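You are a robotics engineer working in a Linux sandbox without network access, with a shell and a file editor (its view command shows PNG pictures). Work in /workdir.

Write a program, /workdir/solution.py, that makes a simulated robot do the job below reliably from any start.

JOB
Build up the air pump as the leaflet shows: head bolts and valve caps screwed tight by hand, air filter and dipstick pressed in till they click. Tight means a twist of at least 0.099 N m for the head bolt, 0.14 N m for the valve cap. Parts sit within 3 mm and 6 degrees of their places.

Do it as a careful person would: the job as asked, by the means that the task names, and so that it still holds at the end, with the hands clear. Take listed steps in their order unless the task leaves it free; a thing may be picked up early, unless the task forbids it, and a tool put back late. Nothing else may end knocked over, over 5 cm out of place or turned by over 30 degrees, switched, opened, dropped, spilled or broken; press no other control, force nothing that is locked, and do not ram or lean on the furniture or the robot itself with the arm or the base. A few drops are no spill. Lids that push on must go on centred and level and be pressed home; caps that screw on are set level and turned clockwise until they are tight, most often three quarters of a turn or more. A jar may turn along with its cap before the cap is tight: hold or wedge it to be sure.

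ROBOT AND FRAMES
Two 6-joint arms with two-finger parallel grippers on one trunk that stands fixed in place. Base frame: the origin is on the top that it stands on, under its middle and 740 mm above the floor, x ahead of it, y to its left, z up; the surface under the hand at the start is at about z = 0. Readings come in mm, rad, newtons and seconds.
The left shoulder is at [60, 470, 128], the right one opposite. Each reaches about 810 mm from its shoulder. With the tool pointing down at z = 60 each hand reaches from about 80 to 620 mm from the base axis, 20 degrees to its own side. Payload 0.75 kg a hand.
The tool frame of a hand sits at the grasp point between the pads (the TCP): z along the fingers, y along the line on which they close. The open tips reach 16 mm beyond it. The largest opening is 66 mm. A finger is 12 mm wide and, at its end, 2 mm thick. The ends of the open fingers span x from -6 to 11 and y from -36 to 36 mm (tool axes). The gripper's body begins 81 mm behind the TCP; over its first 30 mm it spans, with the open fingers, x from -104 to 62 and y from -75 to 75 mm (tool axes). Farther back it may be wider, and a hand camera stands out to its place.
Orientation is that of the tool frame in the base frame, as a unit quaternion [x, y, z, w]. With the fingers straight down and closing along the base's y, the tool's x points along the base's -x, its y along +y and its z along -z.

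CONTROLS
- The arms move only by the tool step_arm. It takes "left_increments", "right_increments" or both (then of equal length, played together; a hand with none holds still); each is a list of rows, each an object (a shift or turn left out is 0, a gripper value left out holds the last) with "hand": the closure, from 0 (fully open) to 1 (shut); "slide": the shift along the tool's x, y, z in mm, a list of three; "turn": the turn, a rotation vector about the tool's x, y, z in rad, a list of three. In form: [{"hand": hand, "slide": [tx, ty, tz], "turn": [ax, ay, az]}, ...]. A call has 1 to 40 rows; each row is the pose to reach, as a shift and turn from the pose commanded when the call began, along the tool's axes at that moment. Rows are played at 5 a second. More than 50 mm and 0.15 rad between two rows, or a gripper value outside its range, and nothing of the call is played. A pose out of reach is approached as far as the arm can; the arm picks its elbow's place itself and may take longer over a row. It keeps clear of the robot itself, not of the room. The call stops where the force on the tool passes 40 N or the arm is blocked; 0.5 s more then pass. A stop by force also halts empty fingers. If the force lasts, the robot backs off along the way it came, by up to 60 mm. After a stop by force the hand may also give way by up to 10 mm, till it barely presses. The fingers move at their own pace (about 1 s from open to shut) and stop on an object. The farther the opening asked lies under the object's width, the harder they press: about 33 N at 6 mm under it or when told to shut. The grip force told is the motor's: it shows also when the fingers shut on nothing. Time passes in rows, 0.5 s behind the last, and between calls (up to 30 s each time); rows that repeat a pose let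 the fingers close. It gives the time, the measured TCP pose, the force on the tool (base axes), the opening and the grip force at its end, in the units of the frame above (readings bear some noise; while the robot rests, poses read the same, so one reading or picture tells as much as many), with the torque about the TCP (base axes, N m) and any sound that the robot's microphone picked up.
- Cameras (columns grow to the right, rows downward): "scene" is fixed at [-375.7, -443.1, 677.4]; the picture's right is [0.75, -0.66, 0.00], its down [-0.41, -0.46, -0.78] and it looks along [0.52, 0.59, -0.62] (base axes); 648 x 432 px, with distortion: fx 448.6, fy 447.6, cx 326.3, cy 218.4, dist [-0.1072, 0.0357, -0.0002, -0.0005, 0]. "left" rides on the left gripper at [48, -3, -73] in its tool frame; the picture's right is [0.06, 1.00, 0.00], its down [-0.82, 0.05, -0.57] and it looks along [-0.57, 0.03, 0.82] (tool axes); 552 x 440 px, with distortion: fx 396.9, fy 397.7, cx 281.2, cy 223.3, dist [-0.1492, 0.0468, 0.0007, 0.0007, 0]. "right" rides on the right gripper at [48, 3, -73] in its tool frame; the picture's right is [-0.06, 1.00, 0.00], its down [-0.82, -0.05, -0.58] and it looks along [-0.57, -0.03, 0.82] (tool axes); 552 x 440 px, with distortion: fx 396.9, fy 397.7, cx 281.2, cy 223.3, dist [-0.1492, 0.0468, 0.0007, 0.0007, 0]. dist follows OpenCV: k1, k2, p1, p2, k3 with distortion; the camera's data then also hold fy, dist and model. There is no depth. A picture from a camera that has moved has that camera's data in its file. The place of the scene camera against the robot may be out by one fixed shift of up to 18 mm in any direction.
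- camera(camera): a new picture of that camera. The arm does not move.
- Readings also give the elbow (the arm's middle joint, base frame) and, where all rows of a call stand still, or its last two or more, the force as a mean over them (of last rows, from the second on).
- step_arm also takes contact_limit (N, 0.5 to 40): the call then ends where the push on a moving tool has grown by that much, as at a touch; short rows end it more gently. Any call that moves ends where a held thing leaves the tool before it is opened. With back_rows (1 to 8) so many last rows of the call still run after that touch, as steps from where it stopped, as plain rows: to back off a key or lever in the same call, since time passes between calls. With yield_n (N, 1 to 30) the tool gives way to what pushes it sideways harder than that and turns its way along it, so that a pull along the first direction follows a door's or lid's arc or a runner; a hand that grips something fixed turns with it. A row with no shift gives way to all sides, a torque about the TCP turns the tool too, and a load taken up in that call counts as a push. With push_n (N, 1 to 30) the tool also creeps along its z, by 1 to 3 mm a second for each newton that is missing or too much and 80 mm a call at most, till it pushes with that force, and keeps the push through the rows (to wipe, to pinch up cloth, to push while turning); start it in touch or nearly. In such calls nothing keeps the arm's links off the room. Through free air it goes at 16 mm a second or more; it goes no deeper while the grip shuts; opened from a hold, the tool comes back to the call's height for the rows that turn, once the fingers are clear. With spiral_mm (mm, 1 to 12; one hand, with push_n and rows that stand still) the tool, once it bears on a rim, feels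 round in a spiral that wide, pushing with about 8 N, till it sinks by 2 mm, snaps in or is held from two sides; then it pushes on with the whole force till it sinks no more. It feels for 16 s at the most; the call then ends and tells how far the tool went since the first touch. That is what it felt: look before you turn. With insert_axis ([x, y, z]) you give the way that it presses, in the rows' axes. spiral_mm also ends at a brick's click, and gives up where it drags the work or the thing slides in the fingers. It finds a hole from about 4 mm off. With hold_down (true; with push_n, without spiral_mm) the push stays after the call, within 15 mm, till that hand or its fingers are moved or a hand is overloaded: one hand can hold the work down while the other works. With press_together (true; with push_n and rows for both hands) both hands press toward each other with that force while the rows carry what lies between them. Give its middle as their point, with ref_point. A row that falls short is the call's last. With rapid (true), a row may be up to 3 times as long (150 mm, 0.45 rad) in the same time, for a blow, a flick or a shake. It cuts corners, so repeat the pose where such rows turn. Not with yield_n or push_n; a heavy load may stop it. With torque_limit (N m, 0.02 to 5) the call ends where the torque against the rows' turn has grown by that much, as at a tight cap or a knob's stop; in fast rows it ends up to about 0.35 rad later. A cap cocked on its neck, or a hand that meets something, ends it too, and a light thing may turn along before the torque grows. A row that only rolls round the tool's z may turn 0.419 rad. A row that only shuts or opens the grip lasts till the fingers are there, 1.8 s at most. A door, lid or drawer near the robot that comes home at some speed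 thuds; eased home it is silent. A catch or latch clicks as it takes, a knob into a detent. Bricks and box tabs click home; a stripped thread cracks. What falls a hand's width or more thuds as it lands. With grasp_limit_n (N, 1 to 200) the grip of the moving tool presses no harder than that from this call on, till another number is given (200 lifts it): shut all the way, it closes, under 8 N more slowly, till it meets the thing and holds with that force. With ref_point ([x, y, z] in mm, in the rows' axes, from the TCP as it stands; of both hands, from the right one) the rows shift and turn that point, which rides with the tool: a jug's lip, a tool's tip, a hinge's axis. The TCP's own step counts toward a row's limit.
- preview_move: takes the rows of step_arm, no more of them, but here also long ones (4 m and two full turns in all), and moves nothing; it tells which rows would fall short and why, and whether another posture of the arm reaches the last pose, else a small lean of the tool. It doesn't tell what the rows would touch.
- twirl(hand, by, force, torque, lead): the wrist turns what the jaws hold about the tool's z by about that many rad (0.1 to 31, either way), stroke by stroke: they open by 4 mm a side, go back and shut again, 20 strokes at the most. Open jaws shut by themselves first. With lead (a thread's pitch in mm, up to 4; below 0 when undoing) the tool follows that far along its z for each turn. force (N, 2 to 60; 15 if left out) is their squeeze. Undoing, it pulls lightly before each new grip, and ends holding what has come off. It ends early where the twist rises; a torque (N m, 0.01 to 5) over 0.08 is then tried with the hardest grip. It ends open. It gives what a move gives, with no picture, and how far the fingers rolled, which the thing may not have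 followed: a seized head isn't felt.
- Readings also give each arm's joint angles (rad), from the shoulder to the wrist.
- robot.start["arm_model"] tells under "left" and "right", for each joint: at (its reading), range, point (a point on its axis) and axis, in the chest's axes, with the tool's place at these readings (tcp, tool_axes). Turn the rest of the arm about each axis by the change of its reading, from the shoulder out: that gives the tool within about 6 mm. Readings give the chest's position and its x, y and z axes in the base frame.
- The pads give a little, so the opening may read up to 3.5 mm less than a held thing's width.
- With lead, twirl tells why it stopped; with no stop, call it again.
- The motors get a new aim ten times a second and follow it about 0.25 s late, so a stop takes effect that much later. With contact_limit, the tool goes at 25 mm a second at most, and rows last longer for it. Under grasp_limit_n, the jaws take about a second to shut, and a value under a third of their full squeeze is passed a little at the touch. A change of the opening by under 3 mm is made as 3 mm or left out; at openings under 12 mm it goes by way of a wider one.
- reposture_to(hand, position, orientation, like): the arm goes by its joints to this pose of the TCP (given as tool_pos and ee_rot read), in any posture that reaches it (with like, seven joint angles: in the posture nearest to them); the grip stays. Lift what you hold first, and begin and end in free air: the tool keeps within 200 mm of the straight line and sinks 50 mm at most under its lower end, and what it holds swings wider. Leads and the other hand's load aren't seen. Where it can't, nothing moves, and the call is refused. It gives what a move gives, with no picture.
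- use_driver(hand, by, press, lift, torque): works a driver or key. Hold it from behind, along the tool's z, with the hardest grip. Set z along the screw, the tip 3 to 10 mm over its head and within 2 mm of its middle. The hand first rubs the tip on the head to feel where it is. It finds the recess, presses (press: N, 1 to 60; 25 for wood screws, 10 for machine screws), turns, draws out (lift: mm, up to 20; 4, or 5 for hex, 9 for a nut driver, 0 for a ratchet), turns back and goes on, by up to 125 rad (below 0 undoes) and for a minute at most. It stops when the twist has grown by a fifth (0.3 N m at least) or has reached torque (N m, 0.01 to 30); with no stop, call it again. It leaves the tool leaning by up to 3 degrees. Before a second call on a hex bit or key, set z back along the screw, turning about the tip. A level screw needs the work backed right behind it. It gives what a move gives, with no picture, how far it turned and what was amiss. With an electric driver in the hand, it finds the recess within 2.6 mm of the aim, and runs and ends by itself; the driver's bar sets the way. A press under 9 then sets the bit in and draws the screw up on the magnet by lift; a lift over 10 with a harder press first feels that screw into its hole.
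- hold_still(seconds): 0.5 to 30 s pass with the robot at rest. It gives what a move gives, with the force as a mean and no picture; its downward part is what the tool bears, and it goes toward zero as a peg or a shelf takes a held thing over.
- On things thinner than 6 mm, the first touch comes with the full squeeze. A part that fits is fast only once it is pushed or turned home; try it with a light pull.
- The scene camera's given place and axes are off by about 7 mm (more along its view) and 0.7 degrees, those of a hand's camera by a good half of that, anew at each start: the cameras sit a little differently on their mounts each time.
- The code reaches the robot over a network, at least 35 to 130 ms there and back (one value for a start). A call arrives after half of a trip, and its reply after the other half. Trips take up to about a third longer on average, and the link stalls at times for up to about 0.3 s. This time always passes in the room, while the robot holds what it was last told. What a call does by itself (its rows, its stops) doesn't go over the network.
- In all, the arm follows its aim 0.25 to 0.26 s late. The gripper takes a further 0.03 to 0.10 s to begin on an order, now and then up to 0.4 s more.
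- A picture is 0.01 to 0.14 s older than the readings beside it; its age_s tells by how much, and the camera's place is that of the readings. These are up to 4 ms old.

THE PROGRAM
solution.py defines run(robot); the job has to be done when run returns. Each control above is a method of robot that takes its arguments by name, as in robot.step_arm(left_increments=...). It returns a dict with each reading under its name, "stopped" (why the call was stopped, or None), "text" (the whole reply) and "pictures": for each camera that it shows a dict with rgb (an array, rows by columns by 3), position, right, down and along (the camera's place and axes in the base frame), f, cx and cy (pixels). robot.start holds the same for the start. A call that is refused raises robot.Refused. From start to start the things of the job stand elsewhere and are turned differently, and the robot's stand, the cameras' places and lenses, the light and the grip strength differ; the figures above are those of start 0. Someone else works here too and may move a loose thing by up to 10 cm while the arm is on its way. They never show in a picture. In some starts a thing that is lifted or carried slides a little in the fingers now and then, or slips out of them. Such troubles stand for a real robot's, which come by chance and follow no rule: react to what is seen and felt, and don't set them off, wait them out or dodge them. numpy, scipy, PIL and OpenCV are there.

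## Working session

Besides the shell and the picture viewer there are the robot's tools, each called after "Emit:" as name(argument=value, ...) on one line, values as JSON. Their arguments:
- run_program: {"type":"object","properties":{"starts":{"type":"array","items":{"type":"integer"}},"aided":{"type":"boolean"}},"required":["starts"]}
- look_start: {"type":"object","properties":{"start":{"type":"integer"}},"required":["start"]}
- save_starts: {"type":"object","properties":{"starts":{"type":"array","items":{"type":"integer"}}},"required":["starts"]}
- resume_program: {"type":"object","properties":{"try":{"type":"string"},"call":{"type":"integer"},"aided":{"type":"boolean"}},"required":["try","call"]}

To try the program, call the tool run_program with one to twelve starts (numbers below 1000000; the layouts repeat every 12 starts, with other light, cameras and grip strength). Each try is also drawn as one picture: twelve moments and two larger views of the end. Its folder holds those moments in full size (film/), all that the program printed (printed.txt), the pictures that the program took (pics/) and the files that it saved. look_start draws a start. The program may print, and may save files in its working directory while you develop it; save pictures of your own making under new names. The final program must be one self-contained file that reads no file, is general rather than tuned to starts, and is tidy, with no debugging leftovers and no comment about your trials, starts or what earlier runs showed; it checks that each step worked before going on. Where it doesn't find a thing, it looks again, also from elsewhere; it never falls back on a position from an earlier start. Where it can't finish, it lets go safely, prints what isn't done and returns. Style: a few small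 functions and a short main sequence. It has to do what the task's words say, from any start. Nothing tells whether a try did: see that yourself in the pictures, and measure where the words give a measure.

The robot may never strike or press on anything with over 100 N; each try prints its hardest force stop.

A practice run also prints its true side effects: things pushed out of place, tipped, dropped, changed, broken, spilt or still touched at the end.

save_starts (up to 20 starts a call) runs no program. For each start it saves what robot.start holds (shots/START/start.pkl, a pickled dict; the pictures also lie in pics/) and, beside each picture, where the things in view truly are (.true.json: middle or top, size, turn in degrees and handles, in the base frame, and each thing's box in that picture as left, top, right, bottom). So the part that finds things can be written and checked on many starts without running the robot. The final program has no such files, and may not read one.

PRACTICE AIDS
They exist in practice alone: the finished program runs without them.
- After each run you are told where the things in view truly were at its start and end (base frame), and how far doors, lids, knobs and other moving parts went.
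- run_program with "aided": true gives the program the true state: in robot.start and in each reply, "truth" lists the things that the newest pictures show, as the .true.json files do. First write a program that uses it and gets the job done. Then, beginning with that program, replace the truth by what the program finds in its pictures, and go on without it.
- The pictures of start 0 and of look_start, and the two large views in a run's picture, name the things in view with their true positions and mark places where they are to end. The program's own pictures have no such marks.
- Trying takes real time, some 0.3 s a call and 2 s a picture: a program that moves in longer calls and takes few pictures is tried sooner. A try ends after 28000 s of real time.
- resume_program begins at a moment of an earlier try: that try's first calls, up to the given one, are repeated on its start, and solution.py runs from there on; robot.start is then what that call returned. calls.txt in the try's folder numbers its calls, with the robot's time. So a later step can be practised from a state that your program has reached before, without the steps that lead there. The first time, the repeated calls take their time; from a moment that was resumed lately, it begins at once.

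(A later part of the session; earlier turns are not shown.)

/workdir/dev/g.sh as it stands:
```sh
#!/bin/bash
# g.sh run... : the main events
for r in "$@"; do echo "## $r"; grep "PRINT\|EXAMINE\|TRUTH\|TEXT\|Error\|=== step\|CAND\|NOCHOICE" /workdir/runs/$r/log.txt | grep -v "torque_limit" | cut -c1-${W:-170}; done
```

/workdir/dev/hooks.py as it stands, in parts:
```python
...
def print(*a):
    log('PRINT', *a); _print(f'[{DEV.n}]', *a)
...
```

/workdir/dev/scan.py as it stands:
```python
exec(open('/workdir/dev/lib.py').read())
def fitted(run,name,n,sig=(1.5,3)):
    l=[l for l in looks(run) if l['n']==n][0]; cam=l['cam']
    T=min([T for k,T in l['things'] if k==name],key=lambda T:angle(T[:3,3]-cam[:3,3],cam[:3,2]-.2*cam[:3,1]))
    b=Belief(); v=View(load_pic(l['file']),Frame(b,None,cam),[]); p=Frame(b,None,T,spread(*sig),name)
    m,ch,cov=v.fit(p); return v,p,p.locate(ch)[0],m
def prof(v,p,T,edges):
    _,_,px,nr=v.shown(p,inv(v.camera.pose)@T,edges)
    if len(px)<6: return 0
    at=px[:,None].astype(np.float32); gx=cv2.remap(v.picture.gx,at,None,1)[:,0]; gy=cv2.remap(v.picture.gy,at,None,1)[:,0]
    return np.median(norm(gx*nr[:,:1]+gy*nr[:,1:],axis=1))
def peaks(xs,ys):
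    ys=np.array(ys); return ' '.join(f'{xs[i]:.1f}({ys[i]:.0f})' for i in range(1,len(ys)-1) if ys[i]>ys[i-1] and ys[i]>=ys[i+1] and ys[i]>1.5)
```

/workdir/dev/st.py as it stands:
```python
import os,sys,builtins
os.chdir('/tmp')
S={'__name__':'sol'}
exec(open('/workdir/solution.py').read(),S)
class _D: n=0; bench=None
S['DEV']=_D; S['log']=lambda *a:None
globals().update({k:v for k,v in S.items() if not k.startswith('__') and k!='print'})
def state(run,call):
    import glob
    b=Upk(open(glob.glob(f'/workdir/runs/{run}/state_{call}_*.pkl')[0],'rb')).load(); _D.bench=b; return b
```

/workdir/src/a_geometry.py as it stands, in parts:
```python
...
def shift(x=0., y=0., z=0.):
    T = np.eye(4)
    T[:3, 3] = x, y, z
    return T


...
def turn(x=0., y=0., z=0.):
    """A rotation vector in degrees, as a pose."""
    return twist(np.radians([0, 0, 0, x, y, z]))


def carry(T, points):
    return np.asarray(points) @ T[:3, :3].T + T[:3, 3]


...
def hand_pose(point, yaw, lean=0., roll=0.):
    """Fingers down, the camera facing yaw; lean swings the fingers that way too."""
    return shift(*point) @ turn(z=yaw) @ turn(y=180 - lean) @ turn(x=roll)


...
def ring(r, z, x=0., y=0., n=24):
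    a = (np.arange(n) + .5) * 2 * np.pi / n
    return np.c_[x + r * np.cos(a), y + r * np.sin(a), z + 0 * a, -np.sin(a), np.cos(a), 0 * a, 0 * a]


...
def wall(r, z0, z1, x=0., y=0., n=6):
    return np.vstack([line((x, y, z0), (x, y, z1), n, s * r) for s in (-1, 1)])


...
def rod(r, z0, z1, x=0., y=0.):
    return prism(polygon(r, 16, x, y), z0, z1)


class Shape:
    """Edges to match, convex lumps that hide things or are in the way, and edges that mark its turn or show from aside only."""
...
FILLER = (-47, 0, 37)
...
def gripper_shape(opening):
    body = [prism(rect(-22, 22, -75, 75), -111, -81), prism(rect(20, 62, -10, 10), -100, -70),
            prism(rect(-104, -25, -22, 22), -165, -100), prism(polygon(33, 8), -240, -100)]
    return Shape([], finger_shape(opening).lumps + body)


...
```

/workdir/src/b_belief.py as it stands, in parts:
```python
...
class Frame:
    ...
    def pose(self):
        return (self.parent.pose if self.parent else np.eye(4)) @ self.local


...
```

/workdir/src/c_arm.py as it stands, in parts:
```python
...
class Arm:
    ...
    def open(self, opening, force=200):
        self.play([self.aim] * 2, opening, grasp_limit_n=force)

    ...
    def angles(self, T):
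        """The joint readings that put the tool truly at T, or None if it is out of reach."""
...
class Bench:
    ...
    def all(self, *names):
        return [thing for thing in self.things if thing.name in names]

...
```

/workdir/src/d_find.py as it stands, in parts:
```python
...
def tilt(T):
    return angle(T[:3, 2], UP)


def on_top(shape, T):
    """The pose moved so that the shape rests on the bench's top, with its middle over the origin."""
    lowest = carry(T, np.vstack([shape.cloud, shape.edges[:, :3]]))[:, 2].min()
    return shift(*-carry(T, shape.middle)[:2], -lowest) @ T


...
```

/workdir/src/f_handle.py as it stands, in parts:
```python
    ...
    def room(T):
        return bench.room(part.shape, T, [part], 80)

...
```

View /workdir/v/s.png

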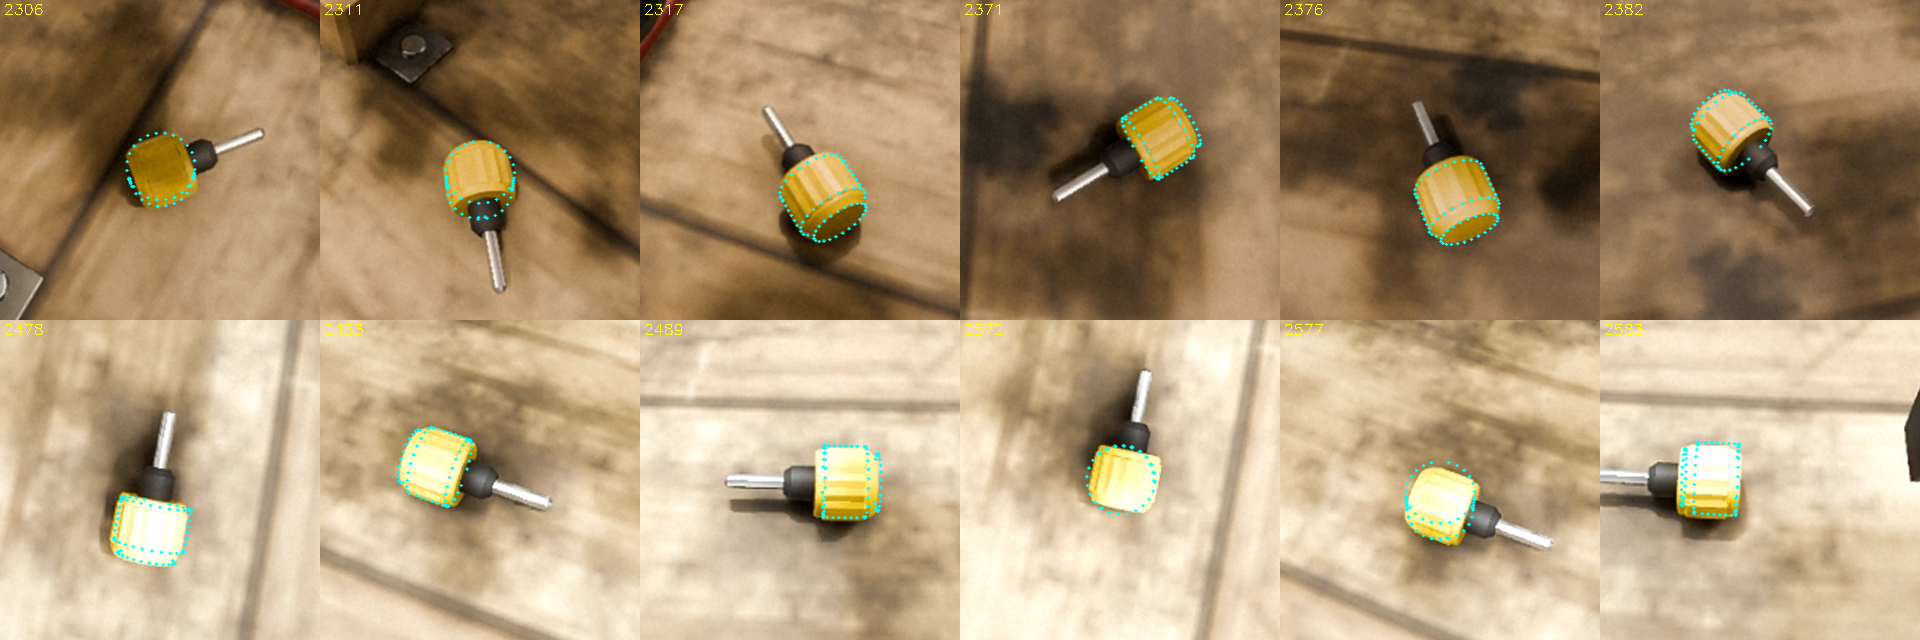

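```bash
cd /workdir; cat > /tmp/t.py <<'E'
exec(open('/workdir/dev/scan.py').read())
for run,n in (('040_start13',2371),('040_start13',2376),('040_start13',2382),('040_start23',2478),('040_start23',2483),('040_start23',2489)):
    v,p,T,m=fitted(run,'dipstick',n,(.7,1.5)); p.shape=Shape([],[rod(10.1,27.7,39.4)])
    rs=np.arange(1,12,.1); zs=np.arange(-4,46,.2)
    print(n,f'{m:.2f}',' stem r',peaks(rs[:40],[prof(v,p,T,wall(r,3,14,n=10)) for r in rs[:40]]),'| plug r',peaks(rs[20:70],[prof(v,p,T,wall(r,20,24,n=6)) for r in rs[20:70]]))
    print('     z r1.5',peaks(zs[:120],[prof(v,p,T,ring(1.2,z,n=24)) for z in zs[:120]]),'| z r9',peaks(zs[120:],[prof(v,p,T,ring(9.5,z,n=40)) for z in zs[120:]]))
E
python3 /tmp/t.py; ls runs/040_start13/state*_22.pkl; cat > /tmp/t.py <<'E'
exec(open('/workdir/dev/st.py').read())
import glob
call=int(glob.glob('/workdir/runs/040_start13/state*_22.pkl')[0].split('_')[-2])
b=state('040_start13',call); part=b.all('dipstick')[0]
P=b.pump.pose@shift(*FILLER[:2],12.5)
for arm in b.arms:
  print(arm.side,'yaws',list(range(0,360,15)))
  for lean in (30,40,45,50,55,60,70):
    row=[]
    for yaw in range(0,360,15):
        G=hand_pose((0,0,36),yaw,lean)@shift(-3.5,0,-11); T=P@G
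        row.append(' x ' if arm.angles(T) is None or arm.angles(shift(z=45)@T) is None else f'{min(arm.room(T,28,[part]),arm.room(shift(z=45)@T,28,[part])):3.0f}')
    print(lean,' '.join(row))
rest=on_top(part.shape,turn(y=90))
for lean in (35,40,45,50,55,60,70):
  for depth in (11,13):
    G=hand_pose((0,0,36),0,lean)@shift(-3.5,0,-depth); G2=hand_pose((0,0,36),180,lean)@shift(-3.5,0,-depth)
    print(lean,depth,[ (round(tilt(rest@g)),carry(rest@g,gripper_shape(28).cloud)[:,2].min().round(1)) for g in (G,G2)])
E
python3 /tmp/t.py
```

```text
2371 0.53  stem r 1.3(34) 2.2(19) 2.9(3) 3.2(2) 3.8(3) 4.1(3) 4.4(2) 4.6(2) | plug r 3.8(4) 4.0(4) 4.9(8) 6.4(3) 6.8(4) 7.5(4) 7.7(3)
     z r1.5  | z r9 20.6(3) 21.4(2) 22.6(2) 24.2(5) 26.0(21) 27.4(20) 39.6(9) 40.6(14) 41.0(14) 41.4(13) 42.4(23) 44.4(2) 45.2(3)
2376 0.57  stem r 1.3(23) 1.6(26) | plug r 3.1(5) 3.4(4) 4.1(5) 4.4(5) 4.7(6) 5.1(7) 5.5(5) 6.5(8) 7.0(9) 7.7(7)
     z r1.5 -0.8(2) 0.0(8) 0.4(13) 1.6(12) 2.4(4) 3.2(8) 3.8(14) 5.8(5) 6.4(4) 7.0(6) 8.0(12) 9.4(7) 10.2(2) 11.0(7) 11.4(14) 12.6(10) 13.4(4) 14.0(6) 14.6(16) 16.6(9) 17.0(4) 17.6(4) 19.6(4) | z r9 20.6(3) 21.0(3) 21.6(3) 22.0(3) 22.8(2) 23.4(2) 26.2(31) 39.2(4) 40.0(3) 42.0(22) 43.2(15) 45.0(2)
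2382 0.54  stem r 2.2(10) 2.8(4) 3.5(2) 3.8(2) 4.0(2) | plug r 3.2(5) 3.8(5) 4.9(10) 6.6(2) 6.9(2) 7.3(2)
     z r1.5 0.8(15) 2.2(9) 3.8(6) 5.4(6) 5.8(6) 7.0(6) 7.4(6) 8.8(5) 10.6(9) 12.4(6) 14.0(9) 15.6(5) 17.4(37) 19.2(2) | z r9 20.4(4) 21.6(5) 22.2(4) 23.0(4) 23.4(5) 24.2(7) 24.6(8) 26.0(16) 27.8(4) 39.8(6) 41.0(16) 42.0(16)
2478 0.44  stem r 1.2(23) 1.7(23) 2.7(12) 3.1(8) 4.8(5) | plug r 4.1(5) 4.8(10) 5.0(10) 5.3(9) 5.8(7) 6.1(8) 6.4(6) 6.8(7) 7.1(6) 7.4(5)
     z r1.5  | z r9 20.2(2) 21.4(2) 22.8(2) 25.8(30) 26.4(22) 39.4(3) 40.4(3) 41.4(3) 41.8(4) 42.6(7) 43.4(3) 44.4(3) 44.8(3)
2483 0.49  stem r 1.1(19) 1.4(19) 1.9(21) 3.3(5) | plug r 3.3(7) 3.8(7) 4.1(6) 4.8(8) 5.1(8) 6.1(2) 6.6(2) 6.9(3) 7.3(3)
     z r1.5  | z r9 20.8(3) 21.6(3) 23.6(4) 24.0(8) 26.0(28) 27.4(11) 27.8(10) 39.8(4) 41.0(6) 42.2(13) 45.0(2)
2489 0.42  stem r 1.7(19) 2.6(6) 3.4(2) | plug r 3.1(8) 3.9(5) 4.8(15) 6.4(2) 7.4(3) 7.7(3)
     z r1.5 -0.2(5) 1.2(5) 6.4(2) | z r9 21.2(2) 25.4(33) 27.6(6) 39.4(5) 39.8(6) 41.4(5) 42.2(8) 42.8(8) 43.6(5) 44.6(3) 45.2(3)
runs/040_start13/state_2208_22.pkl
right yaws [0, 15, 30, 45, 60, 75, 90, 105, 120, 135, 150, 165, 180, 195, 210, 225, 240, 255, 270, 285, 300, 315, 330, 345]
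30   5 -11 -12  -6 -14 -16 -17 -22 -23 -22 -23 -27 -30 -27  x   x   x   x   x   x   x   x    0   4
40  -3 -29 -24  -8 -11 -13 -17 -19 -22 -19 -22 -22 -18 -22  x   x   x   x   x   x   x   x   x  -12
45  -7 -30 -29  -8 -18 -10 -17 -19 -24 -19 -20 -20 -21 -20  x   x   x   x   x   x   x   x   x  -17
50 -11 -29 -35 -12 -18 -17 -16 -20 -22 -20 -23 -20 -22  x   x   x   x   x   x   x   x   x   x  -17
55 -15 -29 -36 -15 -24 -19 -16 -20 -23 -21 -22 -21 -18  x   x   x   x   x   x   x   x   x   x  -24
60 -20 -29 -36 -21 -28 -21 -16 -18 -23 -21 -23 -22 -16  x   x   x   x   x   x   x   x   x   x  -32
70 -29 -36 -36 -30 -31 -20 -16 -16 -23 -22 -22 -21 -13  x   x   x   x   x   x   x   x   x   x   x 
left yaws [0, 15, 30, 45, 60, 75, 90, 105, 120, 135, 150, 165, 180, 195, 210, 225, 240, 255, 270, 285, 300, 315, 330, 345]
30   5 -11 -12  -6 -14 -16  x   x  -23 -22 -23 -27 -30 -27 -23 -22 -23 -22 -17 -16 -13  -6   0   4
40  -3 -29 -24  -8 -11 -13  x   x  -22 -19 -22 -22 -18 -22 -21 -19 -22 -19 -17 -13  -6  -2  -3 -12
45  -7 -30 -29  -8 -18  x   x   x   x  -19 -20 -20 -21 -20 -20 -19 -24 -19 -17 -10  -4  -2 -10 -17
50 -11 -29 -35 -12  x   x   x   x   x   x  -23 -20 -22 -21 -23 -20 -22 -20 -16  -9  -3  -2 -10 -17
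55 -15 -29 -36 -15  x   x   x   x   x   x  -22 -21 -18 -21 -23 -21 -23 -20 -16  -8  -3  -2 -10 -24
60 -20 -29 -36  x   x   x   x   x   x   x  -23 -22 -16 -23 -23 -21 -23 -18 -16  -7  -3  -2 -10 -32
70 -29 -36 -36  x   x   x   x   x   x   x   x  -21 -13 -21 -22 -22 -22 -16 -15  -7  -2  -1 -10 -33
35 11 [(125, np.float64(-14.3)), (55, np.float64(-158.0))]
35 13 [(125, np.float64(-13.1)), (55, np.float64(-159.2))]
40 11 [(130, np.float64(-0.9)), (50, np.float64(-173.8))]
40 13 [(130, np.float64(0.4)), (50, np.float64(-175.1))]
45 11 [(135, np.float64(3.4)), (45, np.float64(-188.2))]
45 13 [(135, np.float64(4.8)), (45, np.float64(-189.7))]
50 11 [(140, np.float64(3.4)), (40, np.float64(-201.1))]
50 13 [(140, np.float64(4.9)), (40, np.float64(-202.7))]
55 11 [(145, np.float64(3.5)), (35, np.float64(-212.4))]
55 13 [(145, np.float64(5.1)), (35, np.float64(-214.1))]
60 11 [(150, np.float64(3.6)), (30, np.float64(-222.0))]
60 13 [(150, np.float64(5.4)), (30, np.float64(-223.8))]
70 11 [(160, np.float64(4.0)), (20, np.float64(-235.9))]
70 13 [(160, np.float64(5.9)), (20, np.float64(-237.7))]
```

```bash
cd /workdir; W=170 dev/g.sh 040_start19 | awk -F'[][]' '$2>=480 && $2<=925'; awk -F'[][]' '$2>=845 && $2<=915' runs/040_start19/log.txt | grep -v "  track on\|track loose [vcad]" | cut -c1-175
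```

```text
[486] PRINT dev drop head bolt [195.62 -54.76 119.73]
[487] PRINT set_bolt: the head bolt was dropped on purpose
[543] CAND head bolt 0.66@214,-65,4 0.37@71,108,4 0.36@244,365,4 0.35@96,-12,4 0.32@218,286,5 0.32@118,13,5 0.32@98,-141,4 0.21@80,-4,5 0.21@164,266,5
[561] EXAMINE head bolt True [171.67 -96.13   8.11] tilt 86 toward -144
[561] TRUTH head bolt [([172.0, -96.0, 5.0], 127.0, 88, [-6.0, 17.0])]
[638] TRUTH head bolt [([177.0, 72.0, 106.0], 90.0, 0, [54.0, 158.0])]
[638] === step 6 set_bolt ((-22, -22),) clock 742 real 1073 cpu 133
[750] TRUTH head bolt [([178.0, 72.0, 106.0], 90.0, 0, [54.0, 158.0]), ([134.0, 28.0, 106.0], -28.0, 0, [54.0, 158.0])]
[750] === step 7 set_bolt ((-22, 22),) clock 861 real 1273 cpu 141
[824] TRUTH head bolt [([133.0, 73.0, 106.0], 90.0, 0, [54.0, 158.0]), ([177.0, 73.0, 106.0], 90.0, 0, [54.0, 158.0]), ([134.0, 29.0, 106.0], -28.0, 0, [54.0, 158.0])]
[824] === step 8 set_bolt ((22, -22),) clock 948 real 1389 cpu 149
[903] PRINT set_bolt: the head bolt has slipped
[914] TEXT step_arm {} stops so far: 1, the hardest at 49 N | stopped in row 20 (right hand): the force on the tool passed its limit at 49 N (the readings are from after 
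[914] PRINT set_bolt: the right hand was stopped on its way
[923] TEXT step_arm {} stops so far: 2, the hardest at 49 N | stopped in row 5 (right hand): the force on the tool passed its limit at 40 N (the readings are from after t
[923] PRINT set_bolt: the right hand was stopped on its way
[845] r 3 tcp [ -15.43 -170.61   31.78] z [12.64  8.90] yaw 36 lag [ 1.00 -0.41 -0.62] F [ 0.00 -0.00  1.00] M -0.03 w 24.6 0.2
[846] r 3 tcp [ -15.09 -170.71   27.17] z [12.94  8.92] yaw 36 lag [ 0.90 -0.41  0.09] F [-0.00  0.00  2.00] M -0.05 w 24.6 0.1
[847] r 3 tcp [ -15.48 -169.59   24.78] z [12.86  9.27] yaw 36 lag [ 1.50 -1.51  0.45] F [-0.00  1.00  2.00] M -0.06 w 24.6 0.0
[848] r 3 tcp [ -14.80 -169.19   23.00] z [12.85  9.30] yaw 36 lag [ 0.90 -2.27  0.25] F [ 1.00 -0.00  1.00] M -0.07 w 24.6 0.0
[849] r 2 tcp [ -14.67 -170.30   22.10] z [12.88  9.31] yaw 36 lag [ 0.68 -1.78  0.01] F [-0.00  2.00  1.00] M -0.01 w 24.6 0.1
[850]   track loose head bolt 0.80 moved [-0.00 -0.25  0.31] at [213.69 -65.63   4.99] r[ 80.95 -41.50 -42.65]
[851] r 2 tcp [ -14.76 -171.44   21.62] z [12.71  8.91] yaw 36 lag [0.52 0.70 0.45] F [ 0.00 -0.00  2.00] M -0.03 w 13.7 31.2
[852] r 3 head bolt [  60.93 -117.74   14.30] z [-46.58 -33.31] yaw 36 lag [-1.10  0.20  0.50] F [-0.00  1.00 -4.00] M 0.02 w 13.7 30.7
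[853] r 3 head bolt [  61.02 -118.35   22.12] z [-46.76 -33.07] yaw 36 lag [-1.49  0.40  0.84] F [ 1.00  1.00 -4.00] M 0.04 w 13.7 30.8
[854] r 3 head bolt [  60.71 -117.71   27.34] z [-46.71 -33.13] yaw 36 lag [-1.66 -0.00  0.45] F [ 0.00 -0.00 -4.00] M 0.03 w 13.7 31.1
[855] r 3 head bolt [  60.31 -116.69   30.66] z [-46.62 -33.25] yaw 36 lag [-1.56 -0.80  1.05] F [ 1.00  1.00 -3.00] M 0.01 w 13.7 30.8
[856] r 3 head bolt [  59.75 -116.73   34.47] z [-46.44 -33.50] yaw 36 lag [-1.46 -0.74  1.25] F [ 0.00  1.00 -3.00] M 0.02 w 13.7 31.2
[858] r 22 head bolt [  63.47 -103.40   82.77] z [-33.52   7.84] yaw -13 lag [ 0.74  2.50 -0.87] F [-3.00 -4.00 -2.00] M -0.00 w 13.7 31.3
[859] r 18 head bolt [ 35.27 -23.43 151.94] z [0.45 0.10] yaw -49 lag [1.70 1.33 2.05] F [ 4.00  4.00 -1.00] M -0.00 w 13.7 31.4
[860]   track held head bolt 0.82 moved [-0.02  1.12  0.72] at [-83.56   0.38  41.67] r[-82.62  82.17 -60.19]
[861] r 5 head bolt [ 31.47 -22.53 148.32] z [ 0.32 -0.46] yaw -49 lag [-3.34  1.33 -0.38] F [ 3.00  5.00 -1.00] M 0.03 w 13.7 31.2
[862] r 6 head bolt [ 27.33 -21.59 145.79] z [ 0.34 -0.44] yaw -49 lag [-4.45  1.07 -0.84] F [ 2.00  4.00 -1.00] M 0.02 w 13.7 31.7
[863] r 4 head bolt [ 24.32 -21.61 142.37] z [ 0.35 -0.42] yaw -49 lag [-4.17  1.52 -0.40] F [ 4.00  5.00 -1.00] M 0.03 w 13.7 30.7
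[864] r 2 head bolt [ 22.98 -21.03 141.38] z [ 0.29 -0.19] yaw -49 lag [-3.80  0.87 -1.07] F [1.00 1.00 0.00] M -0.02 w 13.7 31.4
[865] r 1 head bolt [ 21.70 -21.01 141.15] z [ 0.25 -0.14] yaw -49 lag [-2.69  0.55 -1.47] F [-1.00 -2.00  0.00] M -0.02 w 13.7 31.4
[866]   track held head bolt 0.80 moved [ 0.24 -0.35  0.09] at [-83.62   0.33  41.21] r[-82.72  81.84 -60.43]
[867] r 3 head bolt [ 22.52 -21.34 138.33] z [0.07 0.07] yaw -49 lag [-0.18 -0.03 -1.00] F [-0.00 -0.00  1.00] M -0.02 w 13.7 31.4
[868] r 3 head bolt [ 22.42 -21.46 134.02] z [0.02 0.13] yaw -49 lag [ 0.09 -0.13  0.28] F [-0.00  1.00  1.00] M 0.02 w 13.7 31.3
[869] r 3 head bolt [ 22.04 -22.13 131.15] z [0.11 0.10] yaw -49 lag [0.48 0.48 0.16] F [0.00 0.00 2.00] M 0.01 w 13.7 30.7
[870]   track held head bolt 0.80 moved [-0.05  0.04  0.09] at [-83.51   0.32  41.23] r[-82.88  81.83 -60.44]
[871] r 1 head bolt [ 21.90 -21.95 130.03] z [0.30 0.08] yaw -49 lag [0.19 0.05 1.02] F [-0.00 -1.00  2.00] M 0.03 w 13.7 30.8
[872] r 1 head bolt [ 22.04 -21.84 130.11] z [ 0.05 -0.06] yaw -49 lag [0.70 0.09 1.57] F [-1.00 -1.00 -1.00] M -0.01 w 13.7 31.4
[873] r 1 head bolt [ 21.92 -21.88 131.91] z [ 0.28 -0.16] yaw -49 lag [0.87 0.19 0.46] F [-2.00 -2.00 -2.00] M -0.01 w 13.7 31.1
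[874] r 1 head bolt [ 22.32 -21.32 132.35] z [ 0.17 -0.39] yaw -49 lag [ 0.95  0.11 -0.58] F [ 2.00  3.00 -0.00] M -0.00 w 13.7 31.1
[875] r 1 head bolt [ 23.71 -21.74 128.47] z [0.16 0.07] yaw -49 lag [-0.12  0.00  2.20] F [ 3.00  4.00 -1.00] M -0.00 w 13.7 30.6
[876] r 1 head bolt [ 22.98 -21.52 131.85] z [ 0.10 -0.12] yaw -49 lag [-0.25 -0.23  0.62] F [-0.00  0.00 -3.00] M -0.01 w 13.7 30.7
[877] r 3 head bolt [ 22.65 -22.34 130.03] z [ 0.04 -0.07] yaw -49 lag [ 0.34  0.81 -1.20] F [1.00 0.00 0.00] M 0.01 w 13.7 31.6
[878] r 3 head bolt [ 22.49 -22.37 126.20] z [0.03 0.06] yaw -49 lag [ 0.61  0.88 -0.41] F [-1.00 -0.00  1.00] M -0.01 w 13.7 31.0
[879] r 3 head bolt [ 23.13 -21.80 123.00] z [-0.01 -0.01] yaw -48 lag [ 0.18  0.57 -0.22] F [1.00 0.00 0.00] M 0.01 w 13.7 30.8
[880] r 3 head bolt [ 23.34 -21.27 118.03] z [ 0.37 -0.04] yaw -49 lag [-0.34  0.31  1.76] F [-1.00 -2.00  0.00] M -0.00 w 13.7 31.1
[881] r 3 head bolt [ 23.35 -21.26 117.73] z [ 0.37 -0.04] yaw -49 lag [-0.77  0.16 -0.92] F [ 0.00 -1.00  2.00] M -0.01 w 13.7 31.0
[882] r 3 head bolt [ 22.87 -22.02 115.22] z [ 0.24 -0.14] yaw -49 lag [-0.50  1.00 -1.41] F [-0.00 -0.00  2.00] M -0.01 w 13.7 31.1
[883] r 3 head bolt [ 23.28 -21.92 112.47] z [ 0.10 -0.05] yaw -49 lag [-0.78  0.88 -1.70] F [ 1.00 -0.00  1.00] M 0.06 w 13.7 31.0
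[884] r 3 head bolt [ 23.35 -22.00 109.14] z [0.12 0.01] yaw -49 lag [-1.04  0.98 -1.41] F [1.00 0.00 2.00] M 0.02 w 13.7 30.8
[885] r 3 head bolt [ 22.70 -22.14 103.40] z [0.26 0.25] yaw -49 lag [-0.84  0.86  1.29] F [-2.00 -2.00  0.00] M -0.02 w 13.7 30.9
[886] r 3 head bolt [ 23.28 -21.77 101.90] z [-0.15 -0.05] yaw -49 lag [-0.89  0.82 -0.23] F [-0.00  1.00  1.00] M 0.03 w 13.7 30.6
[887] r 3 head bolt [ 23.04 -22.05 100.08] z [-0.11  0.03] yaw -49 lag [-0.84  1.01 -1.45] F [0.00 0.00 1.00] M 0.02 w 13.7 31.4
[888] r 3 head bolt [ 22.75 -21.19  96.26] z [ 0.16 -0.26] yaw -49 lag [-0.67  0.73 -0.57] F [ 0.00 -0.00  2.00] M -0.02 w 13.7 30.9
[889] r 3 head bolt [ 22.82 -21.23  94.35] z [ 0.16 -0.27] yaw -49 lag [-0.68  0.77 -1.66] F [1.00 0.00 1.00] M 0.01 w 13.7 30.7
[890] r 3 head bolt [ 22.38 -21.25  91.23] z [ 0.35 -0.08] yaw -49 lag [-0.53  0.53 -1.54] F [-0.00  0.00  1.00] M 0.02 w 13.7 30.8
[891] r 3 head bolt [ 22.64 -21.35  87.51] z [ 0.30 -0.14] yaw -49 lag [-0.73  0.68 -0.83] F [-0.00  0.00  1.00] M -0.01 w 13.7 30.2
[892] r 3 head bolt [ 22.86 -21.54  84.55] z [ 0.16 -0.05] yaw -49 lag [-0.81  0.73 -0.91] F [ 0.00 -1.00  1.00] M 0.01 w 13.7 31.0
[893] r 3 head bolt [ 22.61 -21.32  81.54] z [0.31 0.05] yaw -49 lag [-0.82  0.42 -0.91] F [ 0.00 -0.00  1.00] M 0.02 w 13.7 31.0
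[894] r 3 head bolt [ 22.66 -21.46  78.60] z [ 0.15 -0.05] yaw -49 lag [-0.61  0.62 -1.01] F [0.00 0.00 1.00] M 0.02 w 13.7 30.7
[895] r 3 head bolt [ 22.30 -21.79  75.30] z [ 0.14 -0.10] yaw -49 lag [-0.20  1.07 -0.71] F [-1.00 -0.00  2.00] M 0.02 w 13.7 30.8
[896] r 3 head bolt [ 22.68 -21.95  72.03] z [ 0.13 -0.05] yaw -49 lag [-0.40  1.29 -0.51] F [ 0.00 -0.00  1.00] M 0.03 w 13.7 31.1
[897] r 3 head bolt [ 22.71 -21.85  68.19] z [0.07 0.01] yaw -49 lag [-0.28  1.19  0.29] F [-0.00 -1.00  1.00] M 0.01 w 13.7 31.1
[898] r 3 head bolt [ 23.12 -21.65  65.43] z [-0.02  0.05] yaw -49 lag [-0.46  0.95 -0.02] F [ 0.00 -1.00  1.00] M -0.01 w 13.7 30.8
[899] r 3 head bolt [ 23.25 -21.63  63.12] z [0.03 0.12] yaw -49 lag [-0.83  0.78 -0.74] F [ 1.00 -1.00  1.00] M -0.01 w 13.7 31.4
[900] r 3 head bolt [ 23.15 -21.53  59.51] z [ 0.01 -0.05] yaw -49 lag [-0.82  0.96 -0.16] F [ 0.00 -1.00  2.00] M -0.01 w 13.7 31.3
[901] r 3 head bolt [ 22.93 -21.56  56.98] z [-0.00 -0.05] yaw -49 lag [-0.74  1.06 -0.67] F [ 1.00 -2.00  1.00] M 0.01 w 13.7 30.3
[902] r 2 head bolt [ 23.33 -21.48  54.63] z [ 0.12 -0.20] yaw -49 lag [-1.33  1.26  0.49] F [ 0.00 -3.00  1.00] M 0.02 w 12.1 30.8
[903]   track held head bolt 0.31 moved [0.00 0.00 0.00] at [-83.50   0.31  41.22] r[-82.89  81.83 -60.43]
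[903] PRINT set_bolt: the head bolt has slipped
[904] r 1 head bolt [ 22.86 -21.50  54.47] z [ 0.30 -0.19] yaw -49 lag [-0.36  0.41  0.76] F [-3.00 -4.00  0.00] M 0.01 w 12.0 31.2
[905] r 3 head bolt [ 23.35 -20.88  64.57] z [ 0.12 -0.28] yaw -49 lag [-0.60 -0.80  0.00] F [ 0.00  1.00 -4.00] M 0.03 w 12.0 30.7
[906] r 3 head bolt [ 22.50 -21.99  74.58] z [ 0.07 -0.44] yaw -48 lag [0.00 0.15 0.10] F [ 0.00  1.00 -4.00] M -0.03 w 12.0 31.1
[907] r 3 head bolt [ 22.33 -21.82  82.65] z [ 0.25 -0.26] yaw -49 lag [-0.11 -0.20  0.06] F [ 1.00  2.00 -4.00] M 0.04 w 12.0 31.4
[908] r 3 head bolt [ 22.17 -21.77  86.89] z [ 0.49 -0.02] yaw -48 lag [-0.28 -0.72  0.59] F [ 1.00  1.00 -3.00] M -0.00 w 12.0 31.3
[909] r 3 head bolt [ 22.18 -22.01  91.84] z [ 0.42 -0.19] yaw -49 lag [-0.18 -0.32 -0.31] F [ 0.00  1.00 -4.00] M 0.01 w 12.0 31.8
[910] r 2 head bolt [ 22.54 -21.69  94.25] z [ 0.59 -0.01] yaw -49 lag [-0.70 -0.89  0.14] F [ 1.00  1.00 -3.00] M 0.01 w 12.0 30.6
[913] r 22 head bolt [  85.06 -109.95   81.46] z [-44.79   1.30] yaw -3 lag [-15.88  -3.25  -7.38] F [ 9.00 12.00  6.00] M -0.10 w 12.0 30.3
[914] TEXT step_arm {} stops so far: 1, the hardest at 49 N | stopped in row 20 (right hand): the force on the tool passed its limit at 49 N (the readings are from after the s
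[914] r 22 head bolt [ 69.49 -92.49 141.31] z [-46.38 -33.30] yaw 36 lag [0.00 0.00 0.00] F [ 0.00 -1.00  0.00] M 0.01 w 12.1 31.3
[914] PRINT set_bolt: the right hand was stopped on its way
[915] r 1 head bolt [ 69.48 -92.49 141.41] z [-46.38 -33.30] yaw 36 lag [ 0.00  0.00 -0.10] F [-0.00 -0.00  0.00] M 0.03 w 12.1 31.0
```

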